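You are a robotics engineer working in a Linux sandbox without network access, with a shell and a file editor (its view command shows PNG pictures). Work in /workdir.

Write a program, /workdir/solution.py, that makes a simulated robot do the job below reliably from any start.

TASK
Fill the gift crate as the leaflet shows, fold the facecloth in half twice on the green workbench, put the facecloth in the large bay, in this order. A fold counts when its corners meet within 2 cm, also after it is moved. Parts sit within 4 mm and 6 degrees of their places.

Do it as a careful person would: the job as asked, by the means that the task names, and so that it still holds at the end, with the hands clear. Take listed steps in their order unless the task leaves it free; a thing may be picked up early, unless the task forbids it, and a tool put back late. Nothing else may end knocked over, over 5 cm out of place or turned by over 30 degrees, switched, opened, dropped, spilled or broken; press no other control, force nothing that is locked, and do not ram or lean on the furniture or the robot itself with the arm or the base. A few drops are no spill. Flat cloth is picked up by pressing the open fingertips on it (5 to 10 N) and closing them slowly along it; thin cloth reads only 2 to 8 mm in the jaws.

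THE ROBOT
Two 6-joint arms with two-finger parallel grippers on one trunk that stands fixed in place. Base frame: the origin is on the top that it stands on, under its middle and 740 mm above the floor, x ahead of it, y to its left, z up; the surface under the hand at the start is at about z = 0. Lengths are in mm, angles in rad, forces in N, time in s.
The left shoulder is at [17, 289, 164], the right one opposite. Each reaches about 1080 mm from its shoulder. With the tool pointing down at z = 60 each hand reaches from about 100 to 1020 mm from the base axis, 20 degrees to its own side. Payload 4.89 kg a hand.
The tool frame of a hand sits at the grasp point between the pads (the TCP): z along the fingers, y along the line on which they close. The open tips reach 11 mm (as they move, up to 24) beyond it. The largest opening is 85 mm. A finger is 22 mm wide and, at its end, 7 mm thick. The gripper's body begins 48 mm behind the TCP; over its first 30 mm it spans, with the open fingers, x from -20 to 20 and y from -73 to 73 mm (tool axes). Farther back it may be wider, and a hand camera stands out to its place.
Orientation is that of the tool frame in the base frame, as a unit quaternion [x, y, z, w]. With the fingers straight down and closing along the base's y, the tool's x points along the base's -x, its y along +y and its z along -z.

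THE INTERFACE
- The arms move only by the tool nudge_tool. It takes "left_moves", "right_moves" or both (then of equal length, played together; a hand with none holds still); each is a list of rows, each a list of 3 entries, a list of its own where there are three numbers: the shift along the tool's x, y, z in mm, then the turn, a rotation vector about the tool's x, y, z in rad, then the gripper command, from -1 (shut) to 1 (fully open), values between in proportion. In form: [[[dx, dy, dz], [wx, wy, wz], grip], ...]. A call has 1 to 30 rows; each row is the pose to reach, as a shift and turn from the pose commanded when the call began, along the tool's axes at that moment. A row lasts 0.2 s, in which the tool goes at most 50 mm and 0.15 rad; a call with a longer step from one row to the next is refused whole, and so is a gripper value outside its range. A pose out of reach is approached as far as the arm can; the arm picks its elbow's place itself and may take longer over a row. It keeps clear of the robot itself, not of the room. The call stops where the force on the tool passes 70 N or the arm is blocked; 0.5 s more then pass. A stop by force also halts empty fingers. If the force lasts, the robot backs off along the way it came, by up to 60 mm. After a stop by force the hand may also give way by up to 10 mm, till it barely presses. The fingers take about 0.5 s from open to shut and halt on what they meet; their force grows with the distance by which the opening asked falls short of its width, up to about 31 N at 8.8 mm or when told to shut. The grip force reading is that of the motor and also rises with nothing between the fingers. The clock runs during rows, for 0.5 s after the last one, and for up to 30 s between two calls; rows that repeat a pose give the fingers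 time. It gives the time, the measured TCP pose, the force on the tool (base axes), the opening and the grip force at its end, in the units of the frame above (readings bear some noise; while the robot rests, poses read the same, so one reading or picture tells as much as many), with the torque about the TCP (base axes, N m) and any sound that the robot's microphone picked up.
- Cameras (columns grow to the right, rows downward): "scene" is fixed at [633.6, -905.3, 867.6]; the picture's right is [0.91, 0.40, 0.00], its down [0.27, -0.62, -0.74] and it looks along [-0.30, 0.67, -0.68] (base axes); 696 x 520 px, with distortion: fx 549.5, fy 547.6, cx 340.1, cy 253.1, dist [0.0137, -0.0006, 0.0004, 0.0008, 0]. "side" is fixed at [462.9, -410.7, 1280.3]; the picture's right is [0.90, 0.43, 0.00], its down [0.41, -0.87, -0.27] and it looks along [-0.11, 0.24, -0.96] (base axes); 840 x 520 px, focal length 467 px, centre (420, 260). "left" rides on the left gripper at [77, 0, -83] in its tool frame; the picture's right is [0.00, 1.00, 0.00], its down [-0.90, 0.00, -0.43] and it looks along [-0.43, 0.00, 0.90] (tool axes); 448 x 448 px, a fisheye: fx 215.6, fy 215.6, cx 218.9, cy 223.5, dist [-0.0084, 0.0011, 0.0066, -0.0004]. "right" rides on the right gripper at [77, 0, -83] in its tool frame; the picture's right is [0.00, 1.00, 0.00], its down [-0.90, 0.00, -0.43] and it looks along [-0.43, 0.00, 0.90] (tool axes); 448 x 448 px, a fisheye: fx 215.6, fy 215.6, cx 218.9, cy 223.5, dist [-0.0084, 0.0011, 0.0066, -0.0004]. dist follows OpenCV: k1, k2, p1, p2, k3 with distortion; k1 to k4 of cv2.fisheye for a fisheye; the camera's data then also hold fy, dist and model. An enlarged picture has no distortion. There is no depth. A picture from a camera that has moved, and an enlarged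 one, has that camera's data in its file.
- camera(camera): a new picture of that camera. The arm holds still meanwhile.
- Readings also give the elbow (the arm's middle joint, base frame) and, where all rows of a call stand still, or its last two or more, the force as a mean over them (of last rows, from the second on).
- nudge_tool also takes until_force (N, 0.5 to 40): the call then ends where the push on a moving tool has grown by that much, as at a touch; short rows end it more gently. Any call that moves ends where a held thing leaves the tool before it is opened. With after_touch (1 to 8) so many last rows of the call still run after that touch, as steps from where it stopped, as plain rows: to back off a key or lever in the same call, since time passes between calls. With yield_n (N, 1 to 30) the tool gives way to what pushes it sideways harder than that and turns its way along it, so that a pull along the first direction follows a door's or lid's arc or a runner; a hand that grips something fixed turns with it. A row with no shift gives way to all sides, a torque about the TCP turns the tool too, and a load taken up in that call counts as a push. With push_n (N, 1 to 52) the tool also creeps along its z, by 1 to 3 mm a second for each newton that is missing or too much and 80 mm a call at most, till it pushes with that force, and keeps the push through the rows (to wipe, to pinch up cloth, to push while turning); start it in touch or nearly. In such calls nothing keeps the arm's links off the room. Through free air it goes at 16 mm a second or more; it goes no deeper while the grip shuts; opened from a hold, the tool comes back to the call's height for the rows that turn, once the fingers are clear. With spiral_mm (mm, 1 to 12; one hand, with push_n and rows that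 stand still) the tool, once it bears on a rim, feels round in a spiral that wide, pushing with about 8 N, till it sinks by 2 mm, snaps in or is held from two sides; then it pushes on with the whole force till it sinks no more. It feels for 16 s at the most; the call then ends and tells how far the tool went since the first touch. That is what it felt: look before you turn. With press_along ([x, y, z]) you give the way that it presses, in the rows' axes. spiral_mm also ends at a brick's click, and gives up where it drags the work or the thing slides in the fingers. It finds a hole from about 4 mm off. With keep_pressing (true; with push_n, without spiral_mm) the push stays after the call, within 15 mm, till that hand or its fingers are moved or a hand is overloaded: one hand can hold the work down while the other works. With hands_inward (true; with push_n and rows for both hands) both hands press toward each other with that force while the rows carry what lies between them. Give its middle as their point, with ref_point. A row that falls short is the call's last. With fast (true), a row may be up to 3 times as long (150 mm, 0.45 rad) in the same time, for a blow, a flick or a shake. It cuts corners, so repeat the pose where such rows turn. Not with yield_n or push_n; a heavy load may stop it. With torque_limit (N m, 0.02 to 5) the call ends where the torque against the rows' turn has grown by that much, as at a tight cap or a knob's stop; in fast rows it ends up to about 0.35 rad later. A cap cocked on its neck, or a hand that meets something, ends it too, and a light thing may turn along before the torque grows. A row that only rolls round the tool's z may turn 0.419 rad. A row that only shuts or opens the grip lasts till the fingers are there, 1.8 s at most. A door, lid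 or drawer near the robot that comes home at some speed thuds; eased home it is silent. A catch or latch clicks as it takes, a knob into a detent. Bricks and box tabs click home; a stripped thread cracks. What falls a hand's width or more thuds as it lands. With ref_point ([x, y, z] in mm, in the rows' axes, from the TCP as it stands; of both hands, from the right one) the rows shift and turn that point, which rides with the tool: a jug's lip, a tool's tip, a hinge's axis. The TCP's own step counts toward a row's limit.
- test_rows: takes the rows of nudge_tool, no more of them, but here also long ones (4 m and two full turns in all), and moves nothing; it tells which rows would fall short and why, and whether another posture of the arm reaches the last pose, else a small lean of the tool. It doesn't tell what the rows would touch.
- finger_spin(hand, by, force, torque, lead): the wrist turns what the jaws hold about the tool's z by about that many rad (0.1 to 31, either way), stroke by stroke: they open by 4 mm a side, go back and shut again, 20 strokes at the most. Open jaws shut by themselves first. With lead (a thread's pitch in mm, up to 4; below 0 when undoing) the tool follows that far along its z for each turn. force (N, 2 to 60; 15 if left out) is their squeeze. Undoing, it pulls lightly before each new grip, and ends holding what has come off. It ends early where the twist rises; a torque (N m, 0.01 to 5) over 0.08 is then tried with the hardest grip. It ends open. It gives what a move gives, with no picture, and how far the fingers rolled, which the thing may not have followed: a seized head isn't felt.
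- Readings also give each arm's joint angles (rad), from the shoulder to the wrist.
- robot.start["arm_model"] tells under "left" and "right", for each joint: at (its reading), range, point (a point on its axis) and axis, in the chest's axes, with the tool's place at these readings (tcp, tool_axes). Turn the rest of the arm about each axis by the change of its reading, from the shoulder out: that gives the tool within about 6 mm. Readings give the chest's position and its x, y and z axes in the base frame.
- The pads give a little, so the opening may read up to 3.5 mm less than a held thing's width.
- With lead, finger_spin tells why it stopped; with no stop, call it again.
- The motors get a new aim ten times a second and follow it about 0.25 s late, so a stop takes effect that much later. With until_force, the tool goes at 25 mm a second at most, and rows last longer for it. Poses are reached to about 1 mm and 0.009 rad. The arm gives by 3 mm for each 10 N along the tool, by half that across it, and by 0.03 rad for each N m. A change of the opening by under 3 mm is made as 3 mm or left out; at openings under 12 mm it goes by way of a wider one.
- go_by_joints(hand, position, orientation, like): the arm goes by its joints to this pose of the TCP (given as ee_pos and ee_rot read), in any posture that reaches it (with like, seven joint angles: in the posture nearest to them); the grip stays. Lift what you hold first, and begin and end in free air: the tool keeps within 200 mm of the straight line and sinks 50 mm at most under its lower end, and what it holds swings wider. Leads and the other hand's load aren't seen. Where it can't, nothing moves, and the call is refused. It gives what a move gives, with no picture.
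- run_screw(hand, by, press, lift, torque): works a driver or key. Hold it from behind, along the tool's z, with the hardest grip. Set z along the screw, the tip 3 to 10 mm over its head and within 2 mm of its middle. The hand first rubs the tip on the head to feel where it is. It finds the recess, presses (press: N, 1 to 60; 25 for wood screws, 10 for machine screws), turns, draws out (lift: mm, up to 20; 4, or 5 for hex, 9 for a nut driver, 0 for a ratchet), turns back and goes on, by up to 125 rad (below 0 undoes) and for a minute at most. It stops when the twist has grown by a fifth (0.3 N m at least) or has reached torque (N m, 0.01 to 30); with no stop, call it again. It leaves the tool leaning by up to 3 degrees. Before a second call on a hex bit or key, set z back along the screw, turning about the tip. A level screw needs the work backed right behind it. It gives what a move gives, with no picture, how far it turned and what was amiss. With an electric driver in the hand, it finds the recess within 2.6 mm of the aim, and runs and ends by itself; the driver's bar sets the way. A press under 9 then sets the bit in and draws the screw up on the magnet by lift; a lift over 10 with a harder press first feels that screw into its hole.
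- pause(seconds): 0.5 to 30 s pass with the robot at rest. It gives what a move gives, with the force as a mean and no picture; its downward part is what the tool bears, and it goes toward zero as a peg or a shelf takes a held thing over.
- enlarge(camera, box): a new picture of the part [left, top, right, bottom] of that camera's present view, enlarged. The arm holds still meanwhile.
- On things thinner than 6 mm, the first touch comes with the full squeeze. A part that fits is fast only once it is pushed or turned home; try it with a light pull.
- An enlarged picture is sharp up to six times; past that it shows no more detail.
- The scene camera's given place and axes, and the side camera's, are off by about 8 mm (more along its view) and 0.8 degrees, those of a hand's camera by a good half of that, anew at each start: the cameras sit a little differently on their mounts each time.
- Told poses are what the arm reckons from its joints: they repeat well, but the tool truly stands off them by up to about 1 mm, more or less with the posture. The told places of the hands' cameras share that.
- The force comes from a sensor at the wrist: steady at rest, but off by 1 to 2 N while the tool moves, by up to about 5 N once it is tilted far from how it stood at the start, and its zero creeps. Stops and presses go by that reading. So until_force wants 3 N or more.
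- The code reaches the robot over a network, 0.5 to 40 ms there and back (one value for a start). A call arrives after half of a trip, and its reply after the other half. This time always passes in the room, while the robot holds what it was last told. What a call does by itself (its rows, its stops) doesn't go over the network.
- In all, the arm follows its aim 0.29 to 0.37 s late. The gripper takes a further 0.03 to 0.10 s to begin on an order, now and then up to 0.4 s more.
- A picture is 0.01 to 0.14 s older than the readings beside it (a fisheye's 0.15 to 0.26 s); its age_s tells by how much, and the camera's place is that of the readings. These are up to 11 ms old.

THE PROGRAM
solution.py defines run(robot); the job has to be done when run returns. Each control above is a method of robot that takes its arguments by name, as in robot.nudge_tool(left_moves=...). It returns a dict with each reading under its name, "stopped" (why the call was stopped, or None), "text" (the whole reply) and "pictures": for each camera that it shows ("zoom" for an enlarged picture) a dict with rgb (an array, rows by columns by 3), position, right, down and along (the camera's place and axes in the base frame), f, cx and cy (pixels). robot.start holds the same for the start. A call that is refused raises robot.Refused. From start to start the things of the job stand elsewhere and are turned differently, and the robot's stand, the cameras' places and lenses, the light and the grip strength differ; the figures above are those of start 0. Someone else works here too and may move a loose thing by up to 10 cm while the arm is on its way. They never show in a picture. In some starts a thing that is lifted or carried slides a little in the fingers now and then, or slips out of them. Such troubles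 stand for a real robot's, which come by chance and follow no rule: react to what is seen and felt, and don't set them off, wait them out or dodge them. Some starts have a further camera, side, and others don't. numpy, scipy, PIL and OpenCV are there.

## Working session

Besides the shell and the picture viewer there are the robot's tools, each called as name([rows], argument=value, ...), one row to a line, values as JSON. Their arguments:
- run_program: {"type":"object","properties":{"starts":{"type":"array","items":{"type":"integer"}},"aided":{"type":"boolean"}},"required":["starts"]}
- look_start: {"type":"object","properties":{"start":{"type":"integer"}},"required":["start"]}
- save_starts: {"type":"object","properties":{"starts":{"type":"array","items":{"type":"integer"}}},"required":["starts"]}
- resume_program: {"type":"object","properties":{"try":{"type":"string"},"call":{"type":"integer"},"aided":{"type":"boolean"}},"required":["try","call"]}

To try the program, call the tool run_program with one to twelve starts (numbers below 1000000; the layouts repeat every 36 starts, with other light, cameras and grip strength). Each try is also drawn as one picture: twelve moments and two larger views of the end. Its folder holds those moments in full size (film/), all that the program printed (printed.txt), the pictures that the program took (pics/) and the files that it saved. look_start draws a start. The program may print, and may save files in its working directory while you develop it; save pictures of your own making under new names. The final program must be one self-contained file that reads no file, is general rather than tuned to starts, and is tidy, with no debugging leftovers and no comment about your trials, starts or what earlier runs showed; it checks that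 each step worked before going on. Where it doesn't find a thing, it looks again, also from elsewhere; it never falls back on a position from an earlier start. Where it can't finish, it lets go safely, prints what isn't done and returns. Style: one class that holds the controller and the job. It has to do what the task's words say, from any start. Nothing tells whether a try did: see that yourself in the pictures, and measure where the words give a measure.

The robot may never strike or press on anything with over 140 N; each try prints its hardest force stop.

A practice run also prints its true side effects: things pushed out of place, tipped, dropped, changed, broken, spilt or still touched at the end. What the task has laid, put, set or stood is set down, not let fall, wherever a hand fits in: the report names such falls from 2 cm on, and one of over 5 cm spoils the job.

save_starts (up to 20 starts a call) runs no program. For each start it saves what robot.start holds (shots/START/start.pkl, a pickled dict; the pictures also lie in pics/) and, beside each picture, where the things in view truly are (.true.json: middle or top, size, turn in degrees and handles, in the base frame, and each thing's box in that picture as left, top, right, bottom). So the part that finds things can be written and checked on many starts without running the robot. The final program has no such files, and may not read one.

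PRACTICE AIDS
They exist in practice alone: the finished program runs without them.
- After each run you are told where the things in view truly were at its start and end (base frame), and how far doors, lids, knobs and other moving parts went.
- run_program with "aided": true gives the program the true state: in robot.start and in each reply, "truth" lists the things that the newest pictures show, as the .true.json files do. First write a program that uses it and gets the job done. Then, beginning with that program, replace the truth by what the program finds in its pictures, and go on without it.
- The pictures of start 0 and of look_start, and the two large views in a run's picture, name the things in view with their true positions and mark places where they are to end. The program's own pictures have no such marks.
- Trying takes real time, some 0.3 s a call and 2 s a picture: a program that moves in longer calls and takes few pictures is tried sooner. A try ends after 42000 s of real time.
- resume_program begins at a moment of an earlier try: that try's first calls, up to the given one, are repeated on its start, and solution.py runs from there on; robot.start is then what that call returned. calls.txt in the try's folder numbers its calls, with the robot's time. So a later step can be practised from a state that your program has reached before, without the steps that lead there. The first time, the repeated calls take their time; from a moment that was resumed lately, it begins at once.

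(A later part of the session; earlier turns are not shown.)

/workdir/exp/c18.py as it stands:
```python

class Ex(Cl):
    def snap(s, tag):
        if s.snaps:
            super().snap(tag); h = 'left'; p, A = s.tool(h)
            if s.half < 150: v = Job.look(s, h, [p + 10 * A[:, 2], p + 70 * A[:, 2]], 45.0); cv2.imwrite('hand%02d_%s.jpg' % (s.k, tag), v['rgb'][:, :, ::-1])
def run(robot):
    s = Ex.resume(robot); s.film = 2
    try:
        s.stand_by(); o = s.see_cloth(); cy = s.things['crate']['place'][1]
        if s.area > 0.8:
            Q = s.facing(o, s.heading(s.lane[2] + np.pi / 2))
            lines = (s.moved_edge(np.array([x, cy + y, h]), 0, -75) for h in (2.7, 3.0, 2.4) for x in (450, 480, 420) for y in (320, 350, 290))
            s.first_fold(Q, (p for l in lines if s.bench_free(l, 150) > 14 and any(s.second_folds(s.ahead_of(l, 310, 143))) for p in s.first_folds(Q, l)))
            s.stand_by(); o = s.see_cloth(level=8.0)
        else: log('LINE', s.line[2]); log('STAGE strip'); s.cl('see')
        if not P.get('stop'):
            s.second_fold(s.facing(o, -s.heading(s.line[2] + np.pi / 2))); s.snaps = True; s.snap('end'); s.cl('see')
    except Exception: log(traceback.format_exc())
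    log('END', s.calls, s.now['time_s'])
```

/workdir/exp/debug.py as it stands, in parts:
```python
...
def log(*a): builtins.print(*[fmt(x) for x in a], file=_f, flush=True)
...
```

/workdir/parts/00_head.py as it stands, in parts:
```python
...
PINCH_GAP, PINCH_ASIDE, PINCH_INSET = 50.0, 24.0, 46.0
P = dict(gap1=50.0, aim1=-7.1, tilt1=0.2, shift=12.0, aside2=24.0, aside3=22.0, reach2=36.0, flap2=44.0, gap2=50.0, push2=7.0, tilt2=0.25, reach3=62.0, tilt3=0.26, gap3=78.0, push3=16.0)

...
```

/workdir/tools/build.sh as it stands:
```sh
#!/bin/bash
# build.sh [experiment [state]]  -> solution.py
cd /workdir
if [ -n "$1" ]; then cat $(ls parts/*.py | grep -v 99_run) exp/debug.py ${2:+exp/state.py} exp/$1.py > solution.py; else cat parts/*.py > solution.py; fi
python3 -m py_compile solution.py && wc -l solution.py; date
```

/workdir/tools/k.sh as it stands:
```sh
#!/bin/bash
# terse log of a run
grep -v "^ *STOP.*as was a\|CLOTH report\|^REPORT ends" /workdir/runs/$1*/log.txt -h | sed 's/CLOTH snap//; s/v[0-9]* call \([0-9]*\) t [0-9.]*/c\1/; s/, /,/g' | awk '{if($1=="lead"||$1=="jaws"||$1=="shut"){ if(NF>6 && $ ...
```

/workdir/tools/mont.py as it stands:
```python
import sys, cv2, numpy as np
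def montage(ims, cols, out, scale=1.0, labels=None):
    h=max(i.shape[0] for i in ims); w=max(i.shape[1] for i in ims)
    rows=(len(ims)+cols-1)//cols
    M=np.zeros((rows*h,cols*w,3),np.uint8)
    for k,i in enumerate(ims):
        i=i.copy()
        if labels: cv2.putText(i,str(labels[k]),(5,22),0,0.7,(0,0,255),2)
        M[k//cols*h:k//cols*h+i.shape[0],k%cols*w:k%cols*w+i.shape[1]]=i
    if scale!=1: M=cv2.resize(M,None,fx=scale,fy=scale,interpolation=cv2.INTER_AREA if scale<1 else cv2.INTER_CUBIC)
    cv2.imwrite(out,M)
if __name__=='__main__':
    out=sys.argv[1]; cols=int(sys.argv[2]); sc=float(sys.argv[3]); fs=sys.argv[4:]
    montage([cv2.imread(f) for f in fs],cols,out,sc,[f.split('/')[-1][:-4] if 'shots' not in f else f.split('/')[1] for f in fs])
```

resume_program(try="040_start17", call=75)

```text
start 17: the program ran to its end; ended at 251 s after 57 calls; force stops 0; side effects: none; picture: runs/045_start17/film.png
truly, at the start (base frame, mm): pine gift crate middle [562.0, -142.0, 20.0], turned 87.0 degrees; long divider middle [476.0, -608.0, 18.0], turned 162.0 degrees; short divider middle [649.0, -390.0, 26.0], turned 90.0 degrees; short divider middle [583.0, -390.0, 26.0], turned 90.0 degrees; short divider middle [517.0, -390.0, 26.0], turned 90.0 degrees; short divider middle [451.0, -390.0, 26.0], turned 90.0 degrees; pink serum bottle middle [319.0, -455.0, 42.0], turned 150.0 degrees; teal toner flask middle [669.0, -625.0, 48.0], turned -161.0 degrees; orange sun lotion bottle middle [658.0, -450.0, 51.0], turned -174.0 degrees; purple night cream jar middle [500.0, -460.0, 36.0], turned 180.0 degrees; blue cleanser bottle middle [600.0, -460.0, 47.0], turned 180.0 degrees; facecloth middle [530.0, 206.0, 24.0],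 its own corners [[522.0, 131.0, 3.0], [588.0, 218.0, 3.0], [510.0, 361.0, 3.0], [496.0, 124.0, 3.0]], 30% lying open; green workbench top [350.0, -70.0, 0.0], turned 90.0 degrees; large bay top [589.0, -143.0, 5.0], turned 87.0 degrees; board of gift parts middle [550.0, -430.0, 8.0], turned 90.0 degrees; gift set leaflet middle [268.0, -194.0, 133.0], turned 93.0 degrees
truly, at the end (base frame, mm): pine gift crate middle [562.0, -142.0, 20.0], turned 87.0 degrees; long divider middle [476.0, -608.0, 18.0], turned 162.0 degrees; short divider middle [649.0, -390.0, 26.0], turned 90.0 degrees; short divider middle [583.0, -390.0, 26.0], turned 90.0 degrees; short divider middle [517.0, -390.0, 26.0], turned 90.0 degrees; short divider middle [451.0, -390.0, 26.0], turned 90.0 degrees; pink serum bottle middle [319.0, -455.0, 42.0], turned 150.0 degrees; teal toner flask middle [669.0, -625.0, 48.0], turned -161.0 degrees; orange sun lotion bottle middle [658.0, -450.0, 51.0], turned -174.0 degrees; purple night cream jar middle [500.0, -460.0, 36.0], turned 180.0 degrees; blue cleanser bottle middle [600.0, -460.0, 47.0], turned 180.0 degrees; facecloth middle [376.0, 203.0, 12.0], its own corners [[311.0, 272.0, 20.0], [349.0, 300.0, 12.0], [334.0, 299.0, 5.0], [349.0, 288.0, 16.0]], 29% lying open; green workbench top [350.0, -70.0, 0.0], turned 90.0 degrees; large bay top [589.0, -143.0, 5.0], turned 87.0 degrees; gift set leaflet middle [268.0, -194.0, 133.0], turned 93.0 degrees
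```

```bash
cd /workdir; tools/k.sh 045; python3 tools/sum.py 045 v; ls runs/045_start17 | grep jpg | tr '\n' ' '; rm -f view/a.png view/b.png; python3 tools/mont.py view/a.png 4 0.66 runs/045_start17/snap*.jpg; python3 tools/mont.py view/b.png 3 1.0 runs/045_start17/hand*.jpg
```

```text
PARAM {}
RECT [[411.0,434.0],[295.0,161.0],[561.0,46.0],[675.0,315.0]] [295.94,289.4,292.07,289.67] 0.98 0.97
STAGE fold1
LINE 2.7
LEAN 0.0 0.0
    lead 50.3 49.5
    shut [445.5,122.5,28.3,0.0,-0.0,0.96] 
    lead 4.3 3.9
    lead 4.3 3.5
    lead 4.3 3.5
    lead 4.3 3.5
    lead 34.3 34.3
STAGE strip
RECT [[282.0,166.0],[553.0,49.0],[610.0,190.0],[336.0,298.0]] [294.96,151.66,294.51,142.6] 0.91 0.5
STAGE fold2
REPORT hem [[611.38,192.17,0.0],[334.84,295.68,0.0]] 295.28
LINE 4.35
LEAN 0.29 0.25
    lead 49.9 50.3
    jaws 5.5 8.6
    lead 5.1 8.2
    lead 5.1 6.2
    lead 5.1 6.2
    lead 34.3 33.5
STAGE packet
END 130 250.9
17:  0.97 t250.9
hand13_jaws.jpg hand14_lead.jpg hand15_lead.jpg hand16_lead.jpg hand17_open.jpg hand18_end.jpg snap07_pinch.jpg snap08_lead.jpg snap09_lead.jpg snap10_lead.jpg snap11_lead.jpg snap12_open.jpg snap13_jaws.jpg snap14_lead.jpg snap15_lead.jpg snap16_lead.jpg snap17_open.jpg snap18_end.jpg 
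```

View /workdir/view/a.png

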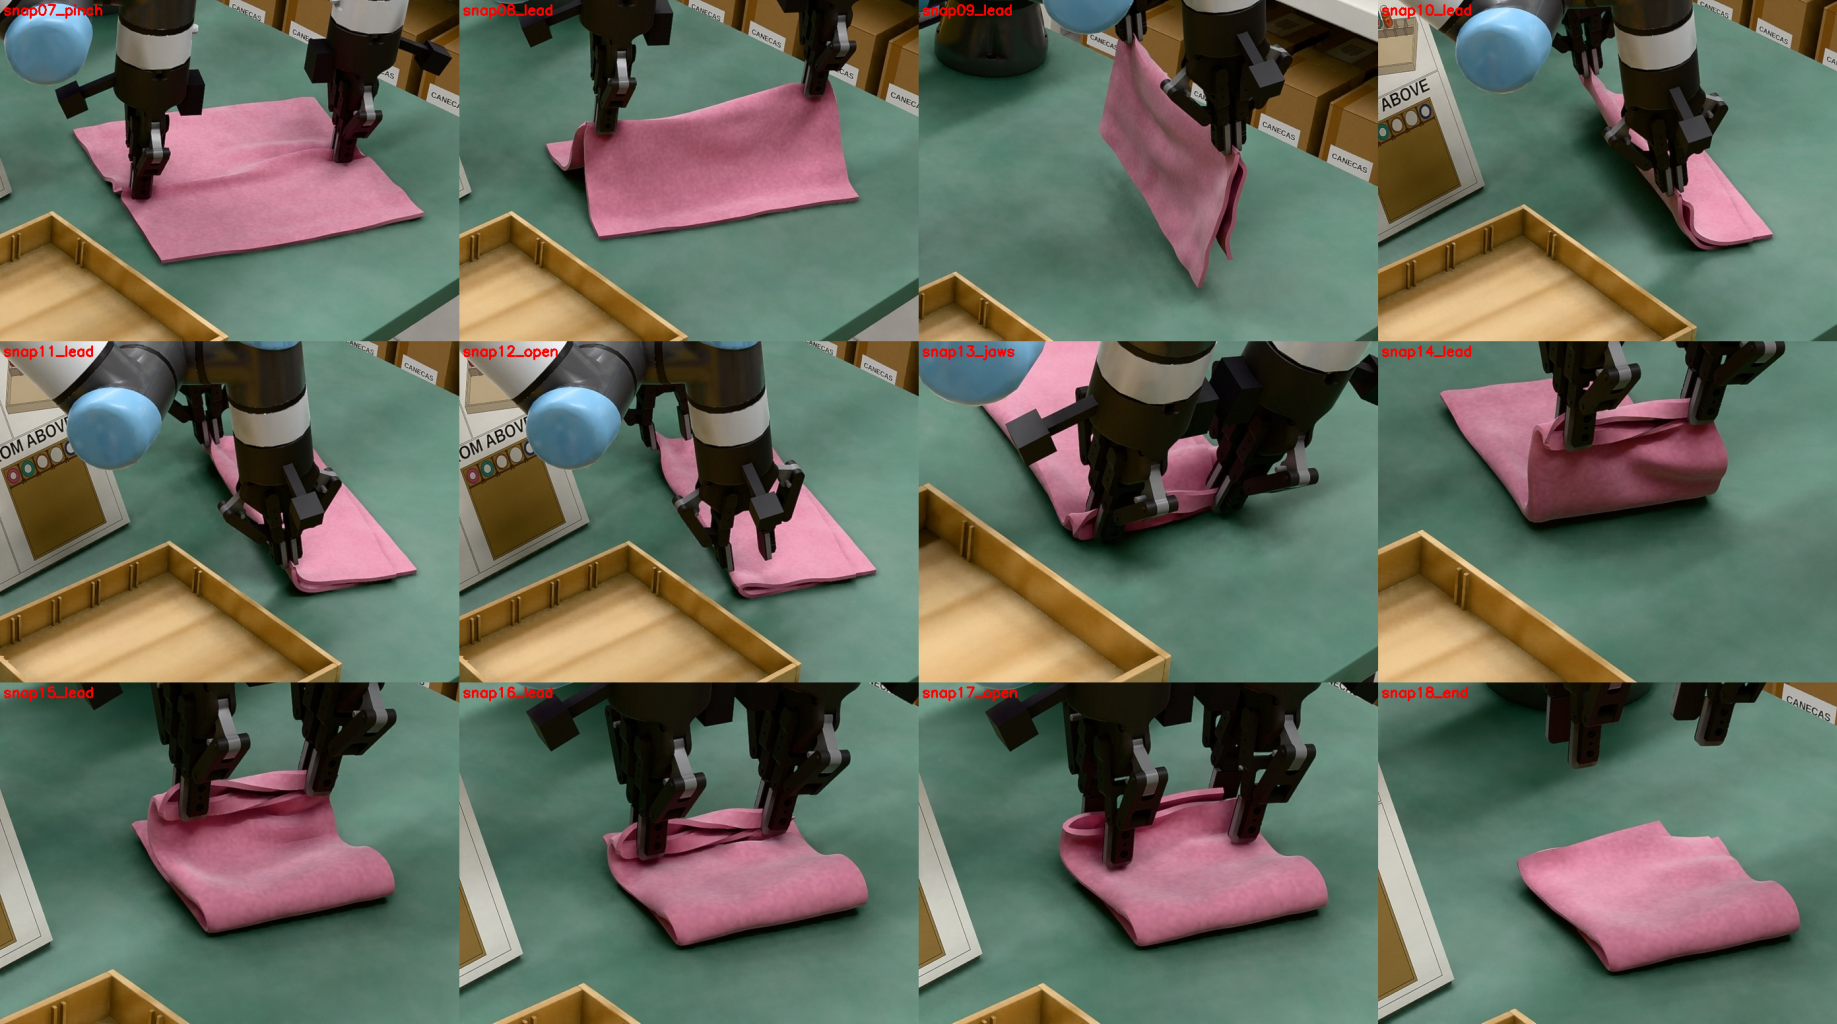

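resume_program(try="040_start17", call=75, aided=true)

```text
start 17: the program ran to its end; ended at 252 s after 57 calls; force stops 0; side effects: none; picture: runs/046_start17/film.png
truly, at the start (base frame, mm): pine gift crate middle [562.0, -142.0, 20.0], turned 87.0 degrees; long divider middle [476.0, -608.0, 18.0], turned 162.0 degrees; short divider middle [649.0, -390.0, 26.0], turned 90.0 degrees; short divider middle [583.0, -390.0, 26.0], turned 90.0 degrees; short divider middle [517.0, -390.0, 26.0], turned 90.0 degrees; short divider middle [451.0, -390.0, 26.0], turned 90.0 degrees; pink serum bottle middle [319.0, -455.0, 42.0], turned 150.0 degrees; teal toner flask middle [669.0, -625.0, 48.0], turned -161.0 degrees; orange sun lotion bottle middle [658.0, -450.0, 51.0], turned -174.0 degrees; purple night cream jar middle [500.0, -460.0, 36.0], turned 180.0 degrees; blue cleanser bottle middle [600.0, -460.0, 47.0], turned 180.0 degrees; facecloth middle [530.0, 206.0, 24.0], its own corners [[522.0, 131.0, 3.0], [588.0, 218.0, 3.0], [510.0, 361.0, 3.0], [496.0, 124.0, 3.0]], 30% lying open; green workbench top [350.0, -70.0, 0.0], turned 90.0 degrees; large bay top [589.0, -143.0, 5.0], turned 87.0 degrees; board of gift parts middle [550.0, -430.0, 8.0], turned 90.0 degrees; gift set leaflet middle [268.0, -194.0, 133.0], turned 93.0 degrees
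truly, at the end (base frame, mm): pine gift crate middle [562.0, -142.0, 20.0], turned 87.0 degrees; long divider middle [476.0, -608.0, 18.0], turned 162.0 degrees; short divider middle [649.0, -390.0, 26.0], turned 90.0 degrees; short divider middle [583.0, -390.0, 26.0], turned 90.0 degrees; short divider middle [517.0, -390.0, 26.0], turned 90.0 degrees; short divider middle [451.0, -390.0, 26.0], turned 90.0 degrees; pink serum bottle middle [319.0, -455.0, 42.0], turned 150.0 degrees; teal toner flask middle [669.0, -625.0, 48.0], turned -161.0 degrees; orange sun lotion bottle middle [658.0, -450.0, 51.0], turned -174.0 degrees; purple night cream jar middle [500.0, -460.0, 36.0], turned 180.0 degrees; blue cleanser bottle middle [600.0, -460.0, 47.0], turned 180.0 degrees; facecloth middle [379.0, 203.0, 12.0], its own corners [[316.0, 276.0, 21.0], [352.0, 301.0, 12.0], [337.0, 299.0, 5.0], [360.0, 289.0, 21.0]], 28% lying open; green workbench top [350.0, -70.0, 0.0], turned 90.0 degrees; large bay top [589.0, -143.0, 5.0], turned 87.0 degrees; gift set leaflet middle [268.0, -194.0, 133.0], turned 93.0 degrees
```

```bash
cd /workdir; tools/k.sh 046 | grep -v "^ *lead"; rm -f view/b.png; python3 tools/mont.py view/b.png 3 1.0 runs/046_start17/hand*.jpg
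```

```text
PARAM {}
CLOTH see c77 [[562,45,4],[673,315,6],[408,433,3],[293,158,3]] 1.0 14.0
RECT [[410.0,434.0],[295.0,161.0],[561.0,46.0],[675.0,316.0]] [296.07,289.64,292.09,289.63] 0.98 0.97
STAGE fold1
LINE 2.7
LEAN 0.0 0.0
    shut [445.7,122.7,27.9,-0.0,-0.0,0.96] 
 pinch c88 [[544,53,4],[664,326,6],[434,426,3],[305,158,3]] 0.9 21.0
 open c98 [[612,160,10],[351,301,12],[336,299,5],[614,189,3]] 0.52 29.0
STAGE strip
CLOTH see c103 [[612,160,10],[351,301,12],[336,299,5],[614,189,3]] 0.52 17.0
RECT [[284.0,168.0],[552.0,47.0],[610.0,185.0],[340.0,299.0]] [294.42,150.13,293.16,142.88] 0.92 0.5
STAGE fold2
REPORT hem [[611.87,187.25,0.0],[337.11,296.42,0.0]] 295.66
LINE 4.33
LEAN 0.29 0.25
    jaws 6.2 7.4
 jaws c114 [[571,174,10],[351,301,12],[336,299,5],[581,196,9]] 0.47 30.0
 open c126 [[369,254,47],[352,301,12],[337,299,5],[366,285,31]] 0.27 53.0
STAGE packet
 end c129 [[316,276,21],[352,301,12],[337,299,5],[360,289,21]] 0.28 36.0
CLOTH see c130 [[316,276,21],[352,301,12],[337,299,5],[360,289,21]] 0.28 36.0
END 130 251.7
```

View /workdir/view/b.png

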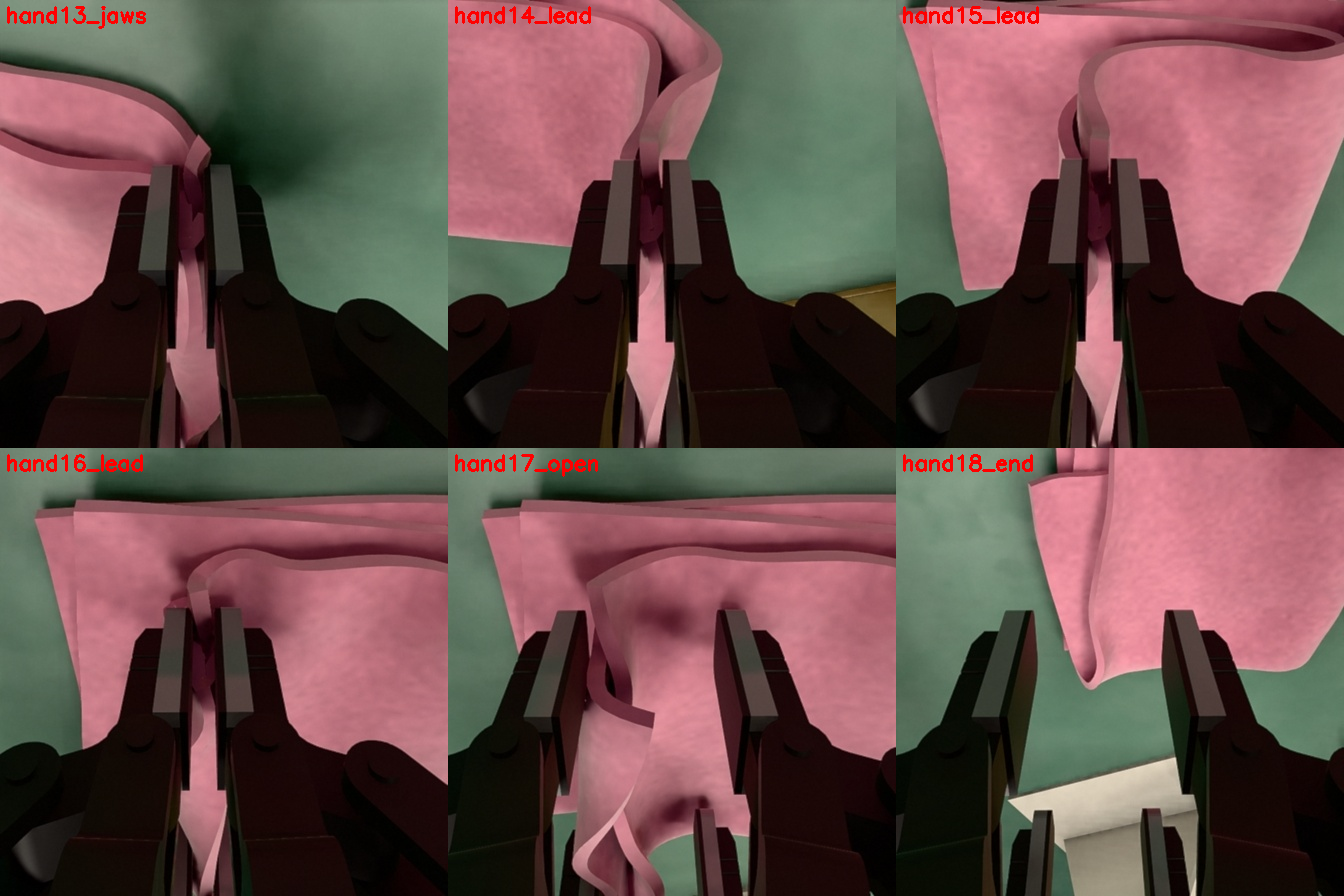

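```bash
cd /workdir; grep "^CLOTH snap" runs/046_start17/log.txt | sed 's/CLOTH snap//; s/v[0-9]* call \([0-9]*\) t [0-9.]*/c\1/' ; grep "^  lead\|jaws \|shut" runs/046_start17/log.txt | cut -c1-180 | sed 's/, /,/g'; python3 tools/lay.py 042 | head -40 | cut -c1-200
```

```text
 pinch c88 [[544,53,4],[664,326,6],[434,426,3],[305,158,3]] 0.9 21.0
 lead c90 [[497,66,3],[627,332,3],[473,412,3],[338,149,3]] 0.62 105.0
 lead c92 [[624,193,61],[370,339,47],[354,334,45],[614,193,24]] 0.1 191.0
 lead c94 [[613,159,10],[358,308,12],[343,306,4],[616,188,3]] 0.4 82.0
 lead c96 [[612,160,10],[351,301,12],[336,299,5],[614,189,3]] 0.48 44.0
 open c98 [[612,160,10],[351,301,12],[336,299,5],[614,189,3]] 0.52 29.0
 jaws c114 [[571,174,10],[351,301,12],[336,299,5],[581,196,9]] 0.47 30.0
 lead c117 [[515,198,90],[351,301,12],[336,299,5],[522,221,92]] 0.37 112.0
 lead c120 [[388,249,63],[351,301,13],[336,299,5],[396,271,64]] 0.27 85.0
 lead c123 [[370,256,29],[352,301,12],[337,299,5],[376,279,31]] 0.27 51.0
 open c126 [[369,254,47],[352,301,12],[337,299,5],[366,285,31]] 0.27 53.0
 end c129 [[316,276,21],[352,301,12],[337,299,5],[360,289,21]] 0.28 36.0
  lead 84 [536.4,348.0,53.7,-0.0,-0.0,-2.18] [-0.1,-0.1,0.7] 50.3 [444.9,122.1,53.7,-0.0,0.0,0.96] [0.0,-0.5,0.4] 49.5
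 shut [536.9,346.9,27.6,-0.0,-0.01,-2.17] 4.3 [1.4,-0.2,7.0] [445.7,122.7,27.9,-0.0,-0.0,0.96] 3.9 [2.5,-0.7,8.8]
  lead 89 [536.4,348.0,111.8,0.0,0.01,-2.18] [-0.3,-0.3,0.2] 4.3 [443.4,122.1,110.1,-0.0,0.0,0.96] [0.1,0.4,-0.2] 3.9
  lead 91 [374.7,308.8,197.7,0.18,-0.09,-0.44] [1.9,-0.2,0.1] 4.3 [597.8,202.7,199.2,0.18,-0.09,2.7] [-1.6,-0.3,-0.2] 3.5
  lead 93 [324.5,202.0,88.1,0.18,-0.08,-0.44] [1.4,-0.2,0.0] 4.3 [546.6,96.3,90.2,0.18,-0.08,2.7] [-0.5,-0.6,0.3] 3.5
  lead 95 [312.5,175.8,50.2,0.18,-0.08,-0.44] [1.2,-0.1,0.3] 4.3 [534.6,69.9,48.9,0.19,-0.08,2.7] [-0.9,-0.5,0.4] 3.5
  lead 99 [301.6,151.9,140.2,0.18,-0.09,-0.44] [0.7,0.2,-0.4] 34.3 [523.4,47.2,138.8,0.18,-0.08,2.7] [0.0,-0.9,0.2] 34.3
  lead 110 [599.3,170.2,53.1,-0.05,0.28,-1.93] [-0.4,0.0,1.2] 49.9 [562.2,73.8,53.3,0.09,0.23,1.19] [1.0,-1.4,0.5] 50.3
  jaws 113 [575.4,178.1,27.9,-0.05,0.28,-1.93] [1.6,-0.6,7.1] 6.2 [537.8,83.6,27.8,0.1,0.23,1.19] [2.6,-2.5,6.0] 7.4
CLOTH snap jaws v8 call 114 t 240.6 [[571,174,10],[351,301,12],[336,299,5],[581,196,9]] 0.47 30.0
  lead 116 [515.5,203.7,108.9,-0.14,0.06,-1.94] [-0.2,-0.5,0.2] 5.5 [476.8,107.5,108.9,-0.01,-0.0,1.19] [0.5,0.3,0.0] 7.4
  lead 119 [389.3,254.0,81.9,-0.14,0.06,-1.95] [-0.6,-0.7,0.9] 5.5 [350.6,156.8,82.0,0.0,-0.0,1.19] [0.5,0.6,0.6] 7.4
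  lead 122 [370.7,261.6,48.1,-0.14,0.05,-1.95] [-0.3,-0.4,1.3] 5.5 [332.4,165.2,48.1,0.0,-0.0,1.19] [0.5,0.2,1.1] 7.4
  lead 128 [346.8,271.3,137.9,-0.14,0.05,-1.95] [-0.2,0.0,0.1] 33.5 [308.1,175.6,137.3,0.01,0.0,1.19] [0.2,-0.2,0.2] 33.5
4: first:1,gap2:64 
  fold1 [0.6, 0.6] lean 0.45 0.0 f(-2,5)(9,5) a(-2,6)(9,5) strip(-3,6)(8,4) 
  fold2 [1.3, 0.5] lean 0.45 0.3 
     e [ 9 57 39] / [-10 -26  -6] z[ 3  8  6 16] MAX 62 
     f [17 56 24] / [-12 -33  -3] z[ 3  7  6 19] MAX 64 
     h [29 64 34] / [-20 -47 -16] z[ 3  7  6 19] MAX 79 
     a [39 45 39] / [-44 -92 -24] z[ 4  8  3 13] MAX 102 
     packet [39 45 40] / [-44 -92 -24] z[ 3  8  3 13] MAX 102
9: first:3,gap2:64 
  fold1 [0.8, 0.8] lean 0.6 0.15 b(5,0)(3,0) d(2,0)(4,0) f(2,1)(1,0) a(3,0)(3,0) strip(2,1)(3,0) 
  fold2 [1.3, 0.5] lean 0.3 0.3 
     d [ 9 30  7] / [  3 -18   4] z[ 3  9 12 23] MAX 35 
     e [12 35 19] / [  2 -25   1] z[ 3  8  6 20] MAX 42 
     f [23 49 15] / [ -5 -36   0] z[ 3  5  3 19] MAX 60 
     h [26 50 25] / [ -7 -44  -6] z[ 3  5  3 16] MAX 66 
     a [33 46 19] / [-20 -43  -6] z[ 3  5  7 17] MAX 63 
     b [33 47 19] / [-24 -53 -10] z[ 3  5  7 13] MAX 71 
     c [32 49 18] / [-23 -55  -7] z[ 3  4  6 12] MAX 73 
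     b [32 49 19] / [-23 -57  -9] z[ 3  4  7 13] MAX 74 
     packet [32 49 18] / [-23 -57  -8] z[ 3  5  6 13] MAX 74
11: first:5,gap2:64 
  fold1 [0.8, 0.8] lean 0.45 0.0 b(4,4)(11,1) d(6,4)(11,2) f(4,5)(10,3) a(6,5)(12,3) strip(6,4)(11,2) 
  fold2 [1.3, 0.5] lean 0.15 0.3 
     f [ 7 29 -5] / [ -9 -17  15] z[ 3  5 10 16] MAX 47 
     h [22 42  7] / [-18 -29   9] z[3 3 3 7] MAX 51 
     a [ 9 35 -6] / [ -8 -17  19] z[3 4 3 8] MAX 55 
     b [33 44  9] / [-28 -41   4] z[3 3 8 7] MAX 60 
     c [33 44 12] / [-30 -46   5] z[3 3 3 6] MAX 63 
     d [37 44 10] / [-34 -46   6] z[3 3 5 7] MAX 63 
     e [52 60 25] / [-41 -52   0] z[3 3 4 3] MAX 79 
     b [37 43  7] / [-40 -49   4] z[3 3 6 8] MAX 65 
     packet [37 43  8] / [-39 -49   4] z[3 3 6 8] MAX 65
12: first:6,gap2:64 
  fold1 [0.6, 0.6] lean 0.45 0.0 b(8,0)(3,-2) d(4,0)(3,-2) f(4,0)(2,-2) a(6,0)(4,-1) strip(5,0)(4,0) 
  fold2 [1.3, 0.5] lean 0.3 0.3 
     h [24 20 14] / [-10   2   6] z[ 3  4 12 19] MAX 25 
     a [31 24  5] / [-14  -3  11] z[ 3  5 12 20] MAX 36 
     b [38 33 13] / [-20 -11   5] z[ 4  4 11 19] MAX 42 
     c [32 36 16] / [-20 -13   6] z[ 4  3  9 19] MAX 38 
     d [29 33 10] / [-21 -15   5] z[ 4  3  9 20] MAX 36 
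```

```bash
cd /workdir
sed -i 's/s.film = 2/s.film = 1/' exp/c18.py; sed -i 's/gap1=50.0, aim1=-7.1, tilt1=0.2, shift=12.0/gap1=64.0, aim1=0.0, tilt1=0.4, shift=22.0/; s/flap2=44.0/flap2=30.0/' parts/00_head.py
cat > tools/k.sh <<'EOF'
#!/bin/bash
# terse log of a run
grep -v "^ *STOP.*as was a\|CLOTH report\|^REPORT ends\|^  lead\|^LINE\|^PARAM {}" /workdir/runs/$1*/log.txt -h | sed 's/CLOTH snap//; s/v[0-9]* call \([0-9]*\) t [0-9.]*/c\1/; s/, /,/g' | awk '{if(($1=="jaws"||$1=="shut") && $3!~/^\[\[/){print "   ",$1,$(NF-3),$(NF-2),$(NF-1),$NF; next}; print}' | cut -c1-${2:-200}
EOF
tools/build.sh c18 state
```

```text
2148 solution.py
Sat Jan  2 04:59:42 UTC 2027
```

resume_program(try="040_start17", call=75, aided=true)

```text
start 17: the program ran to its end; ended at 257 s after 51 calls; force stops 0; side effects: none; picture: runs/047_start17/film.png
truly, at the start (base frame, mm): pine gift crate middle [562.0, -142.0, 20.0], turned 87.0 degrees; long divider middle [476.0, -608.0, 18.0], turned 162.0 degrees; short divider middle [649.0, -390.0, 26.0], turned 90.0 degrees; short divider middle [583.0, -390.0, 26.0], turned 90.0 degrees; short divider middle [517.0, -390.0, 26.0], turned 90.0 degrees; short divider middle [451.0, -390.0, 26.0], turned 90.0 degrees; pink serum bottle middle [319.0, -455.0, 42.0], turned 150.0 degrees; teal toner flask middle [669.0, -625.0, 48.0], turned -161.0 degrees; orange sun lotion bottle middle [658.0, -450.0, 51.0], turned -174.0 degrees; purple night cream jar middle [500.0, -460.0, 36.0], turned 180.0 degrees; blue cleanser bottle middle [600.0, -460.0, 47.0], turned 180.0 degrees; facecloth middle [530.0, 206.0, 24.0], its own corners [[522.0, 131.0, 3.0], [588.0, 218.0, 3.0], [510.0, 361.0, 3.0], [496.0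, 124.0, 3.0]], 30% lying open; green workbench top [350.0, -70.0, 0.0], turned 90.0 degrees; large bay top [589.0, -143.0, 5.0], turned 87.0 degrees; board of gift parts middle [550.0, -430.0, 8.0], turned 90.0 degrees; gift set leaflet middle [268.0, -194.0, 133.0], turned 93.0 degrees
truly, at the end (base frame, mm): pine gift crate middle [562.0, -142.0, 20.0], turned 87.0 degrees; long divider middle [476.0, -608.0, 18.0], turned 162.0 degrees; short divider middle [649.0, -390.0, 26.0], turned 90.0 degrees; short divider middle [583.0, -390.0, 26.0], turned 90.0 degrees; short divider middle [517.0, -390.0, 26.0], turned 90.0 degrees; short divider middle [451.0, -390.0, 26.0], turned 90.0 degrees; pink serum bottle middle [319.0, -455.0, 42.0], turned 150.0 degrees; teal toner flask middle [669.0, -625.0, 48.0], turned -161.0 degrees; orange sun lotion bottle middle [658.0, -450.0, 51.0], turned -174.0 degrees; purple night cream jar middle [500.0, -460.0, 36.0], turned 180.0 degrees; blue cleanser bottle middle [600.0, -460.0, 47.0], turned 180.0 degrees; facecloth middle [378.0, 211.0, 13.0], its own corners [[338.0, 314.0, 5.0], [353.0, 317.0, 3.0], [347.0, 285.0, 3.0], [360.0, 292.0, 26.0]], 30% lying open; green workbench top [350.0, -70.0, 0.0], turned 90.0 degrees; large bay top [589.0, -143.0, 5.0], turned 87.0 degrees; gift set leaflet middle [268.0, -194.0, 133.0], turned 93.0 degrees
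```

```bash
cd /workdir; tools/k.sh 047; python3 tools/sum.py 047 v;  rm -f view/b.png; python3 tools/mont.py view/b.png 3 1.0 runs/047_start17/hand*.jpg
```

```text
CLOTH see c77 [[562,45,4],[673,315,6],[408,433,3],[293,158,3]] 1.0 14.0
RECT [[411.0,434.0],[294.0,162.0],[560.0,46.0],[675.0,315.0]] [295.93,289.66,292.13,289.9] 0.98 0.97
STAGE fold1
LEAN 0.0 0.0
    shut [-2.1,-0.6,7.9] [439.4,125.4,29.4,0.0,-0.0,0.86] 6.2 [1.8,0.1,7.3]
STAGE strip
CLOTH see c97 [[615,176,6],[353,317,3],[347,285,3],[615,157,3]] 0.56 21.0
RECT [[553.0,42.0],[612.0,175.0],[353.0,313.0],[289.0,168.0]] [144.92,293.83,158.73,292.77] 0.94 0.53
STAGE fold2
REPORT hem [[612.35,175.87,0.0],[353.02,313.74,0.0]] 293.7
LEAN 0.29 0.25
    jaws 5.9 [523.7,75.8,27.9,0.12,0.22,1.08] [1.5,-2.2,5.6] 8.6
 jaws c108 [[582,189,13],[353,317,3],[347,285,3],[572,176,4]] 0.49 27.0
 lead c111 [[528,217,96],[353,317,3],[347,285,3],[520,204,85]] 0.39 109.0
 lead c114 [[398,288,70],[352,317,3],[347,285,3],[390,274,58]] 0.28 81.0
 lead c117 [[380,297,35],[353,317,3],[347,285,3],[372,283,23]] 0.27 48.0
 open c120 [[365,304,40],[352,317,3],[347,285,3],[367,288,31]] 0.28 54.0
STAGE packet
 end c123 [[338,314,5],[353,317,3],[347,285,3],[360,292,26]] 0.3 38.0
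CLOTH see c124 [[338,314,5],[353,317,3],[347,285,3],[360,292,26]] 0.3 38.0
END 124 256.6
17:  0.97 
   T-B (31,-8) (17,-8) [144 293 158 292] | packet (-9,-31) (-17,-18) (11,-9) MAX 32 [] 
      jaws (-9,-31) (-259,-20) (-262,-4) z[ 3  3  4 13] 
      lead (-9,-31) (-200,-20) (-201,-5) z[ 3  3 85 96] 
      lead (-10,-30) (-53,-19) (-54,-3) z[ 3  3 58 70] 
      lead (-9,-31) (-32,-20) (-33,-4) z[ 3  3 23 35] 
      open (-10,-30) (-26,-18) (-17,-5) z[ 3  3 31 40] 
    t256.6
```

View /workdir/view/b.png

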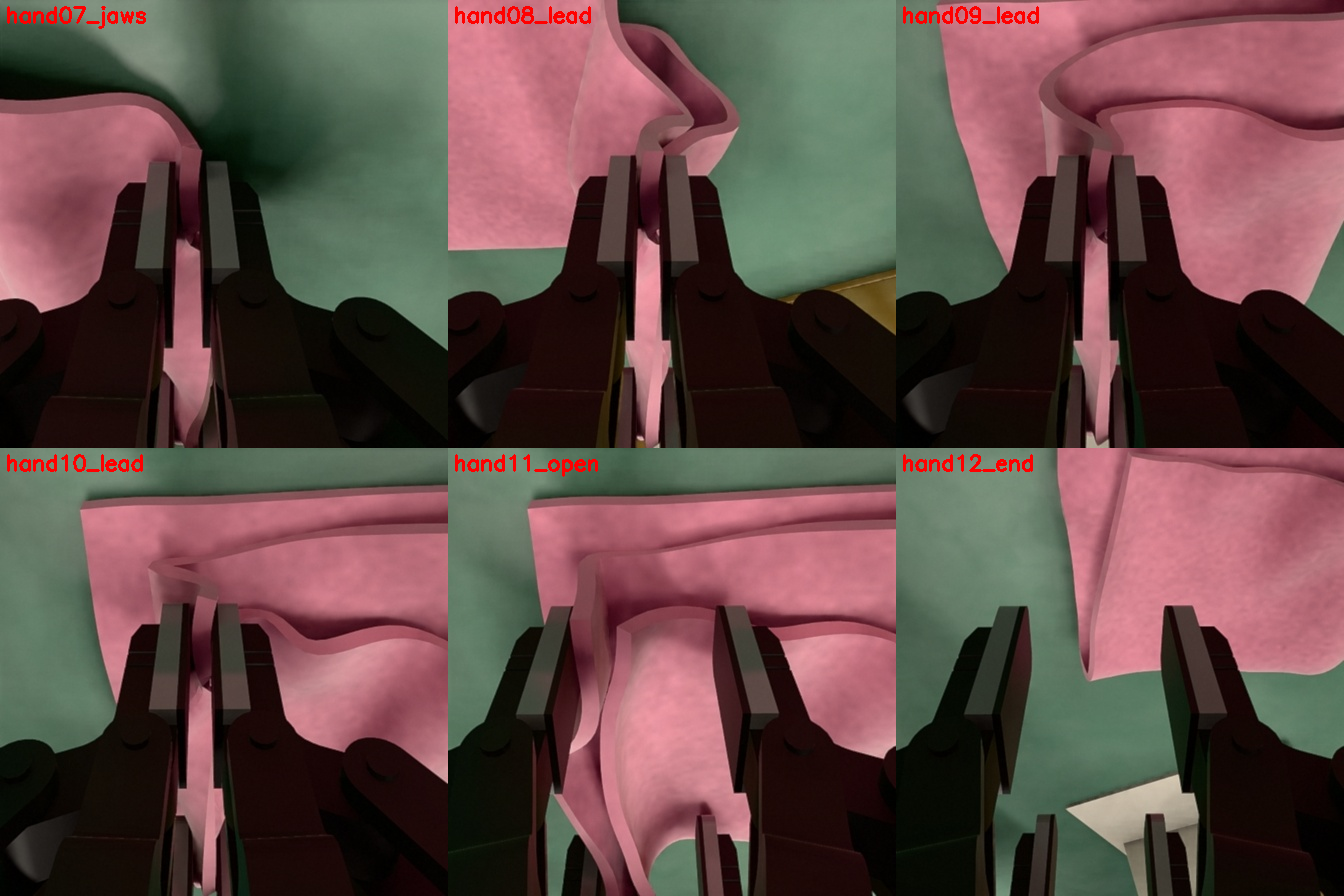

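```bash
cd /workdir
for r in 031 033; do python3 tools/sum.py $r | tr -d '\n' | sed 's/ \([0-9]*\): /\n\1: /g; s/t[0-9]*\.[0-9]\([0-9]\)/\n\1/g' | sed 's/reach2[^ ]*//; s/ | packet.*//' | cut -c1-230; echo; done; grep -h "^  jaws" runs/031_start*/log.txt | awk '{print $12, $NF}' | tr '\n' ';'; grep -n "def choose_places" -A32 exp/40_cloth_035.txt | cut -c1-220; grep -n "def scoop" -B2 -A40 runs/031_start12/solution.py | sed -n 12,44p | cut -c1-220
```

```text
0: reach1:24,flap1:22,over:10,inset:12, 0.28 !PRINT the arms were stopped: it cannot get there 0.31 0.76 0.82 0.88 !RuntimeError: not flat 
1: reach1:24,flap1:22,over:10,inset:12, 0.3 0.78 0.9 0.88 0.91 !RuntimeError: not flat 
2: reach1:24,flap1:22,over:12,inset:16, 0.27 0.77 0.84 0.93 !RuntimeError: the arms were stopped: stopped in row 10 (right hand): t 
3: reach1:24,flap1:22,over:6,inset:8, 0.28 0.75 0.88 0.88 0.89 !RuntimeError: not flat 
8: reach1:24,flap1:22,over:10,inset:12, 0.29 0.78 0.77 0.94 !RuntimeError: the arms were stopped: stopped in row 3 (right hand): th 
9: reach1:24,flap1:22,over:10,inset:12, 0.31 0.88 0.89 0.89 0.88 !RuntimeError: not flat 
11: reach1:24,flap1:22,over:10,inset:12, 0.28 0.76 0.89 0.91 0.89 !RuntimeError: not flat 
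12: reach1:24,flap1:22,over:10,inset:12, 0.28 !PRINT the arms were stopped: it cannot get there 0.31 0.72 0.95    T-B (-13,0) (-20,-15) [290 145 298 147]

8: !RuntimeError: the left arm was stopped: it cannot get there t228.2

202:    def choose_places(self):
203-        """Choose the lane in which the cloth is spread and the line along which it is folded."""
204-        width, half = CLOTH_SIDE - 2 * PINCH_ASIDE, CLOTH_SIDE / 2
205-        lanes = self.lines(CLOTH_SIDE, 10.0, lambda line: self.spread_path(line, width)[::-1] + [
206-            self.lane_station(line, width, FOLD_INSET - half - 10.0, height) for height in (0.0, 90.0)])
207-        strips = self.lines(half, 24.0, lambda line: [self.station({"left": 50.0, "right": -50.0}, self.moved_edge(line, along, half / 2, np.pi / 2), 0.0, height, tilt)
208-                                                      for along, height, tilt in ((half - 30.0, 0.0, 0.12), (20.0 - half, 22.0, 0.0))])
209-        if not lanes or not strips:
210-            raise RuntimeError("there is no room on the bench to fold the facecloth")
211-        self.lane = lanes[0]
212-        hem = [self.by_edge(self.lane, -half, ahead) for ahead in (CLOTH_SIDE, 0.0)]
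213-        for off, line in itertools.product(((-8.0, 18.0), (5.0,)), strips[:10]):
214-            self.strip, corners = line, np.array([self.by_edge(line, *corner) for corner in ((half, 0.0), (half, half), (-half, half), (-half, 0.0))])
215-            if all(self.plan_second_fold(corners + ahead * self.heading(line[2] + np.pi / 2)) for ahead in off) and self.plan_first_fold(hem):
216-                return
217-        self.strip = strips[0]
218-
219-    def lead(self, stances, step=22.0):
220-        paths = {hand: [self.pose(hand)] for hand in stances[0]}
221-        for stance, (hand, path) in itertools.product(stances, paths.items()):
222-            path.append(self.near(stance[hand], path[-1]))
223-        if not self.drive({hand: path[1:] for hand, path in paths.items()}, step=step):
224-            raise RuntimeError(f"the arms were stopped: {self.now['stopped']}")
225-
226-    def carry(self, stances, step=22.0):
227-        self.lead(stances, step)
228-        if any(self.opening(hand) < 1.0 for hand in stances[0]):
229-            raise RuntimeError("the fingers do not hold the facecloth")
230-
231-    def moved(self, stance, shift):
232-        return {hand: self.shifted(pose, shift) for hand, pose in stance.items()}
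233-
234-    def come_over(self, high, gap):
1732-        self.touch(low)
1733-        moves = {hand + "_moves": [] for hand in low}
1734-        for share, hand in itertools.product(np.arange(1, 13) / 8, low):
1735-            self.gap[hand] = gap * float(np.clip(1.125 - share, 0.0, 1.0))
1736-            moves[hand + "_moves"].append(self.row(hand, min(share, 1.0) * inward[hand]))
1737-        self.call("nudge_tool", **moves, push_n=7.0)
1738-
1739-    def lay_down(self, stances, way, gap=34.0):
1740-        """Set a held edge down, open the fingers and draw them off in the way that the edge is to fall."""
1741-        self.carry(stances, 12.0)
1742-        self.set_gap(list(stances[0]), gap, rows=3)
1743-        self.lead([{hand: self.shifted(self.pose(hand), out * way + rise * UP) for hand in stances[0]} for out, rise in ((22.0, 14.0), (26.0, 90.0))], 16.0)
1744-
1745-    def plan_first_fold(self, corners):
1746-        """Stances that take the cloth by the edge between two corners and hang it over the line for folding."""
1747-        start, hem, hanging = self.edge(corners), self.strip, CLOTH_SIDE - P["reach1"]
1748-        sense = 1.0 if np.cos(start[2] - hem[2] + np.pi / 4) > 0.0 else -1.0
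1749-        start[2] += np.pi * (sense < 0.0)
1750-        taken, taut = ({"left": -half, "right": half} for half in (np.linalg.norm(corners[1] - corners[0]) / 2 - FOLD_ASIDE, CLOTH_SIDE / 2 - FOLD_ASIDE - 2.0))
1751-        path = [(start, sense * P["reach1"], 0.0), (start, sense * P["reach1"], 90.0), (self.blend(start, hem, 0.33), 10.0, 190.0), (self.blend(start, hem, 0.67), 0.0, 280.0)]
1752-        down = [(-15.0, hanging + 55.0), (-20.0, hanging + 6.0), (80.0, hanging - 38.0), (130.0, hanging - 95.0), (135.0, hanging - 145.0), (100.0, 88.0),
1753-                (P["flap1"] + 25.0, 53.0, 0.15), (P["flap1"], 13.0, 0.3)]
1754-        return self.plan_lead([self.station(taken, *stop) for stop in path] + [self.station(taut, hem, *stop) for stop in down])
1755-
1756-    def first_fold(self, corners, stances):
1757-        """Lift the cloth by an edge, lay its far half down and bring the edge back over that."""
1758-        self.scoop(*stances[:2], corners, 40.0)
1759-        self.carry(stances[1:2])
1760-        self.carry(stances[2:5])
1761-        self.carry(stances[5:10], 16.0)
1762-        planned = np.array([self.by_edge(self.strip, along) for along in (-CLOTH_SIDE / 2, CLOTH_SIDE / 2)])
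1763-        ends = self.see_ends(HANDS, planned)
```

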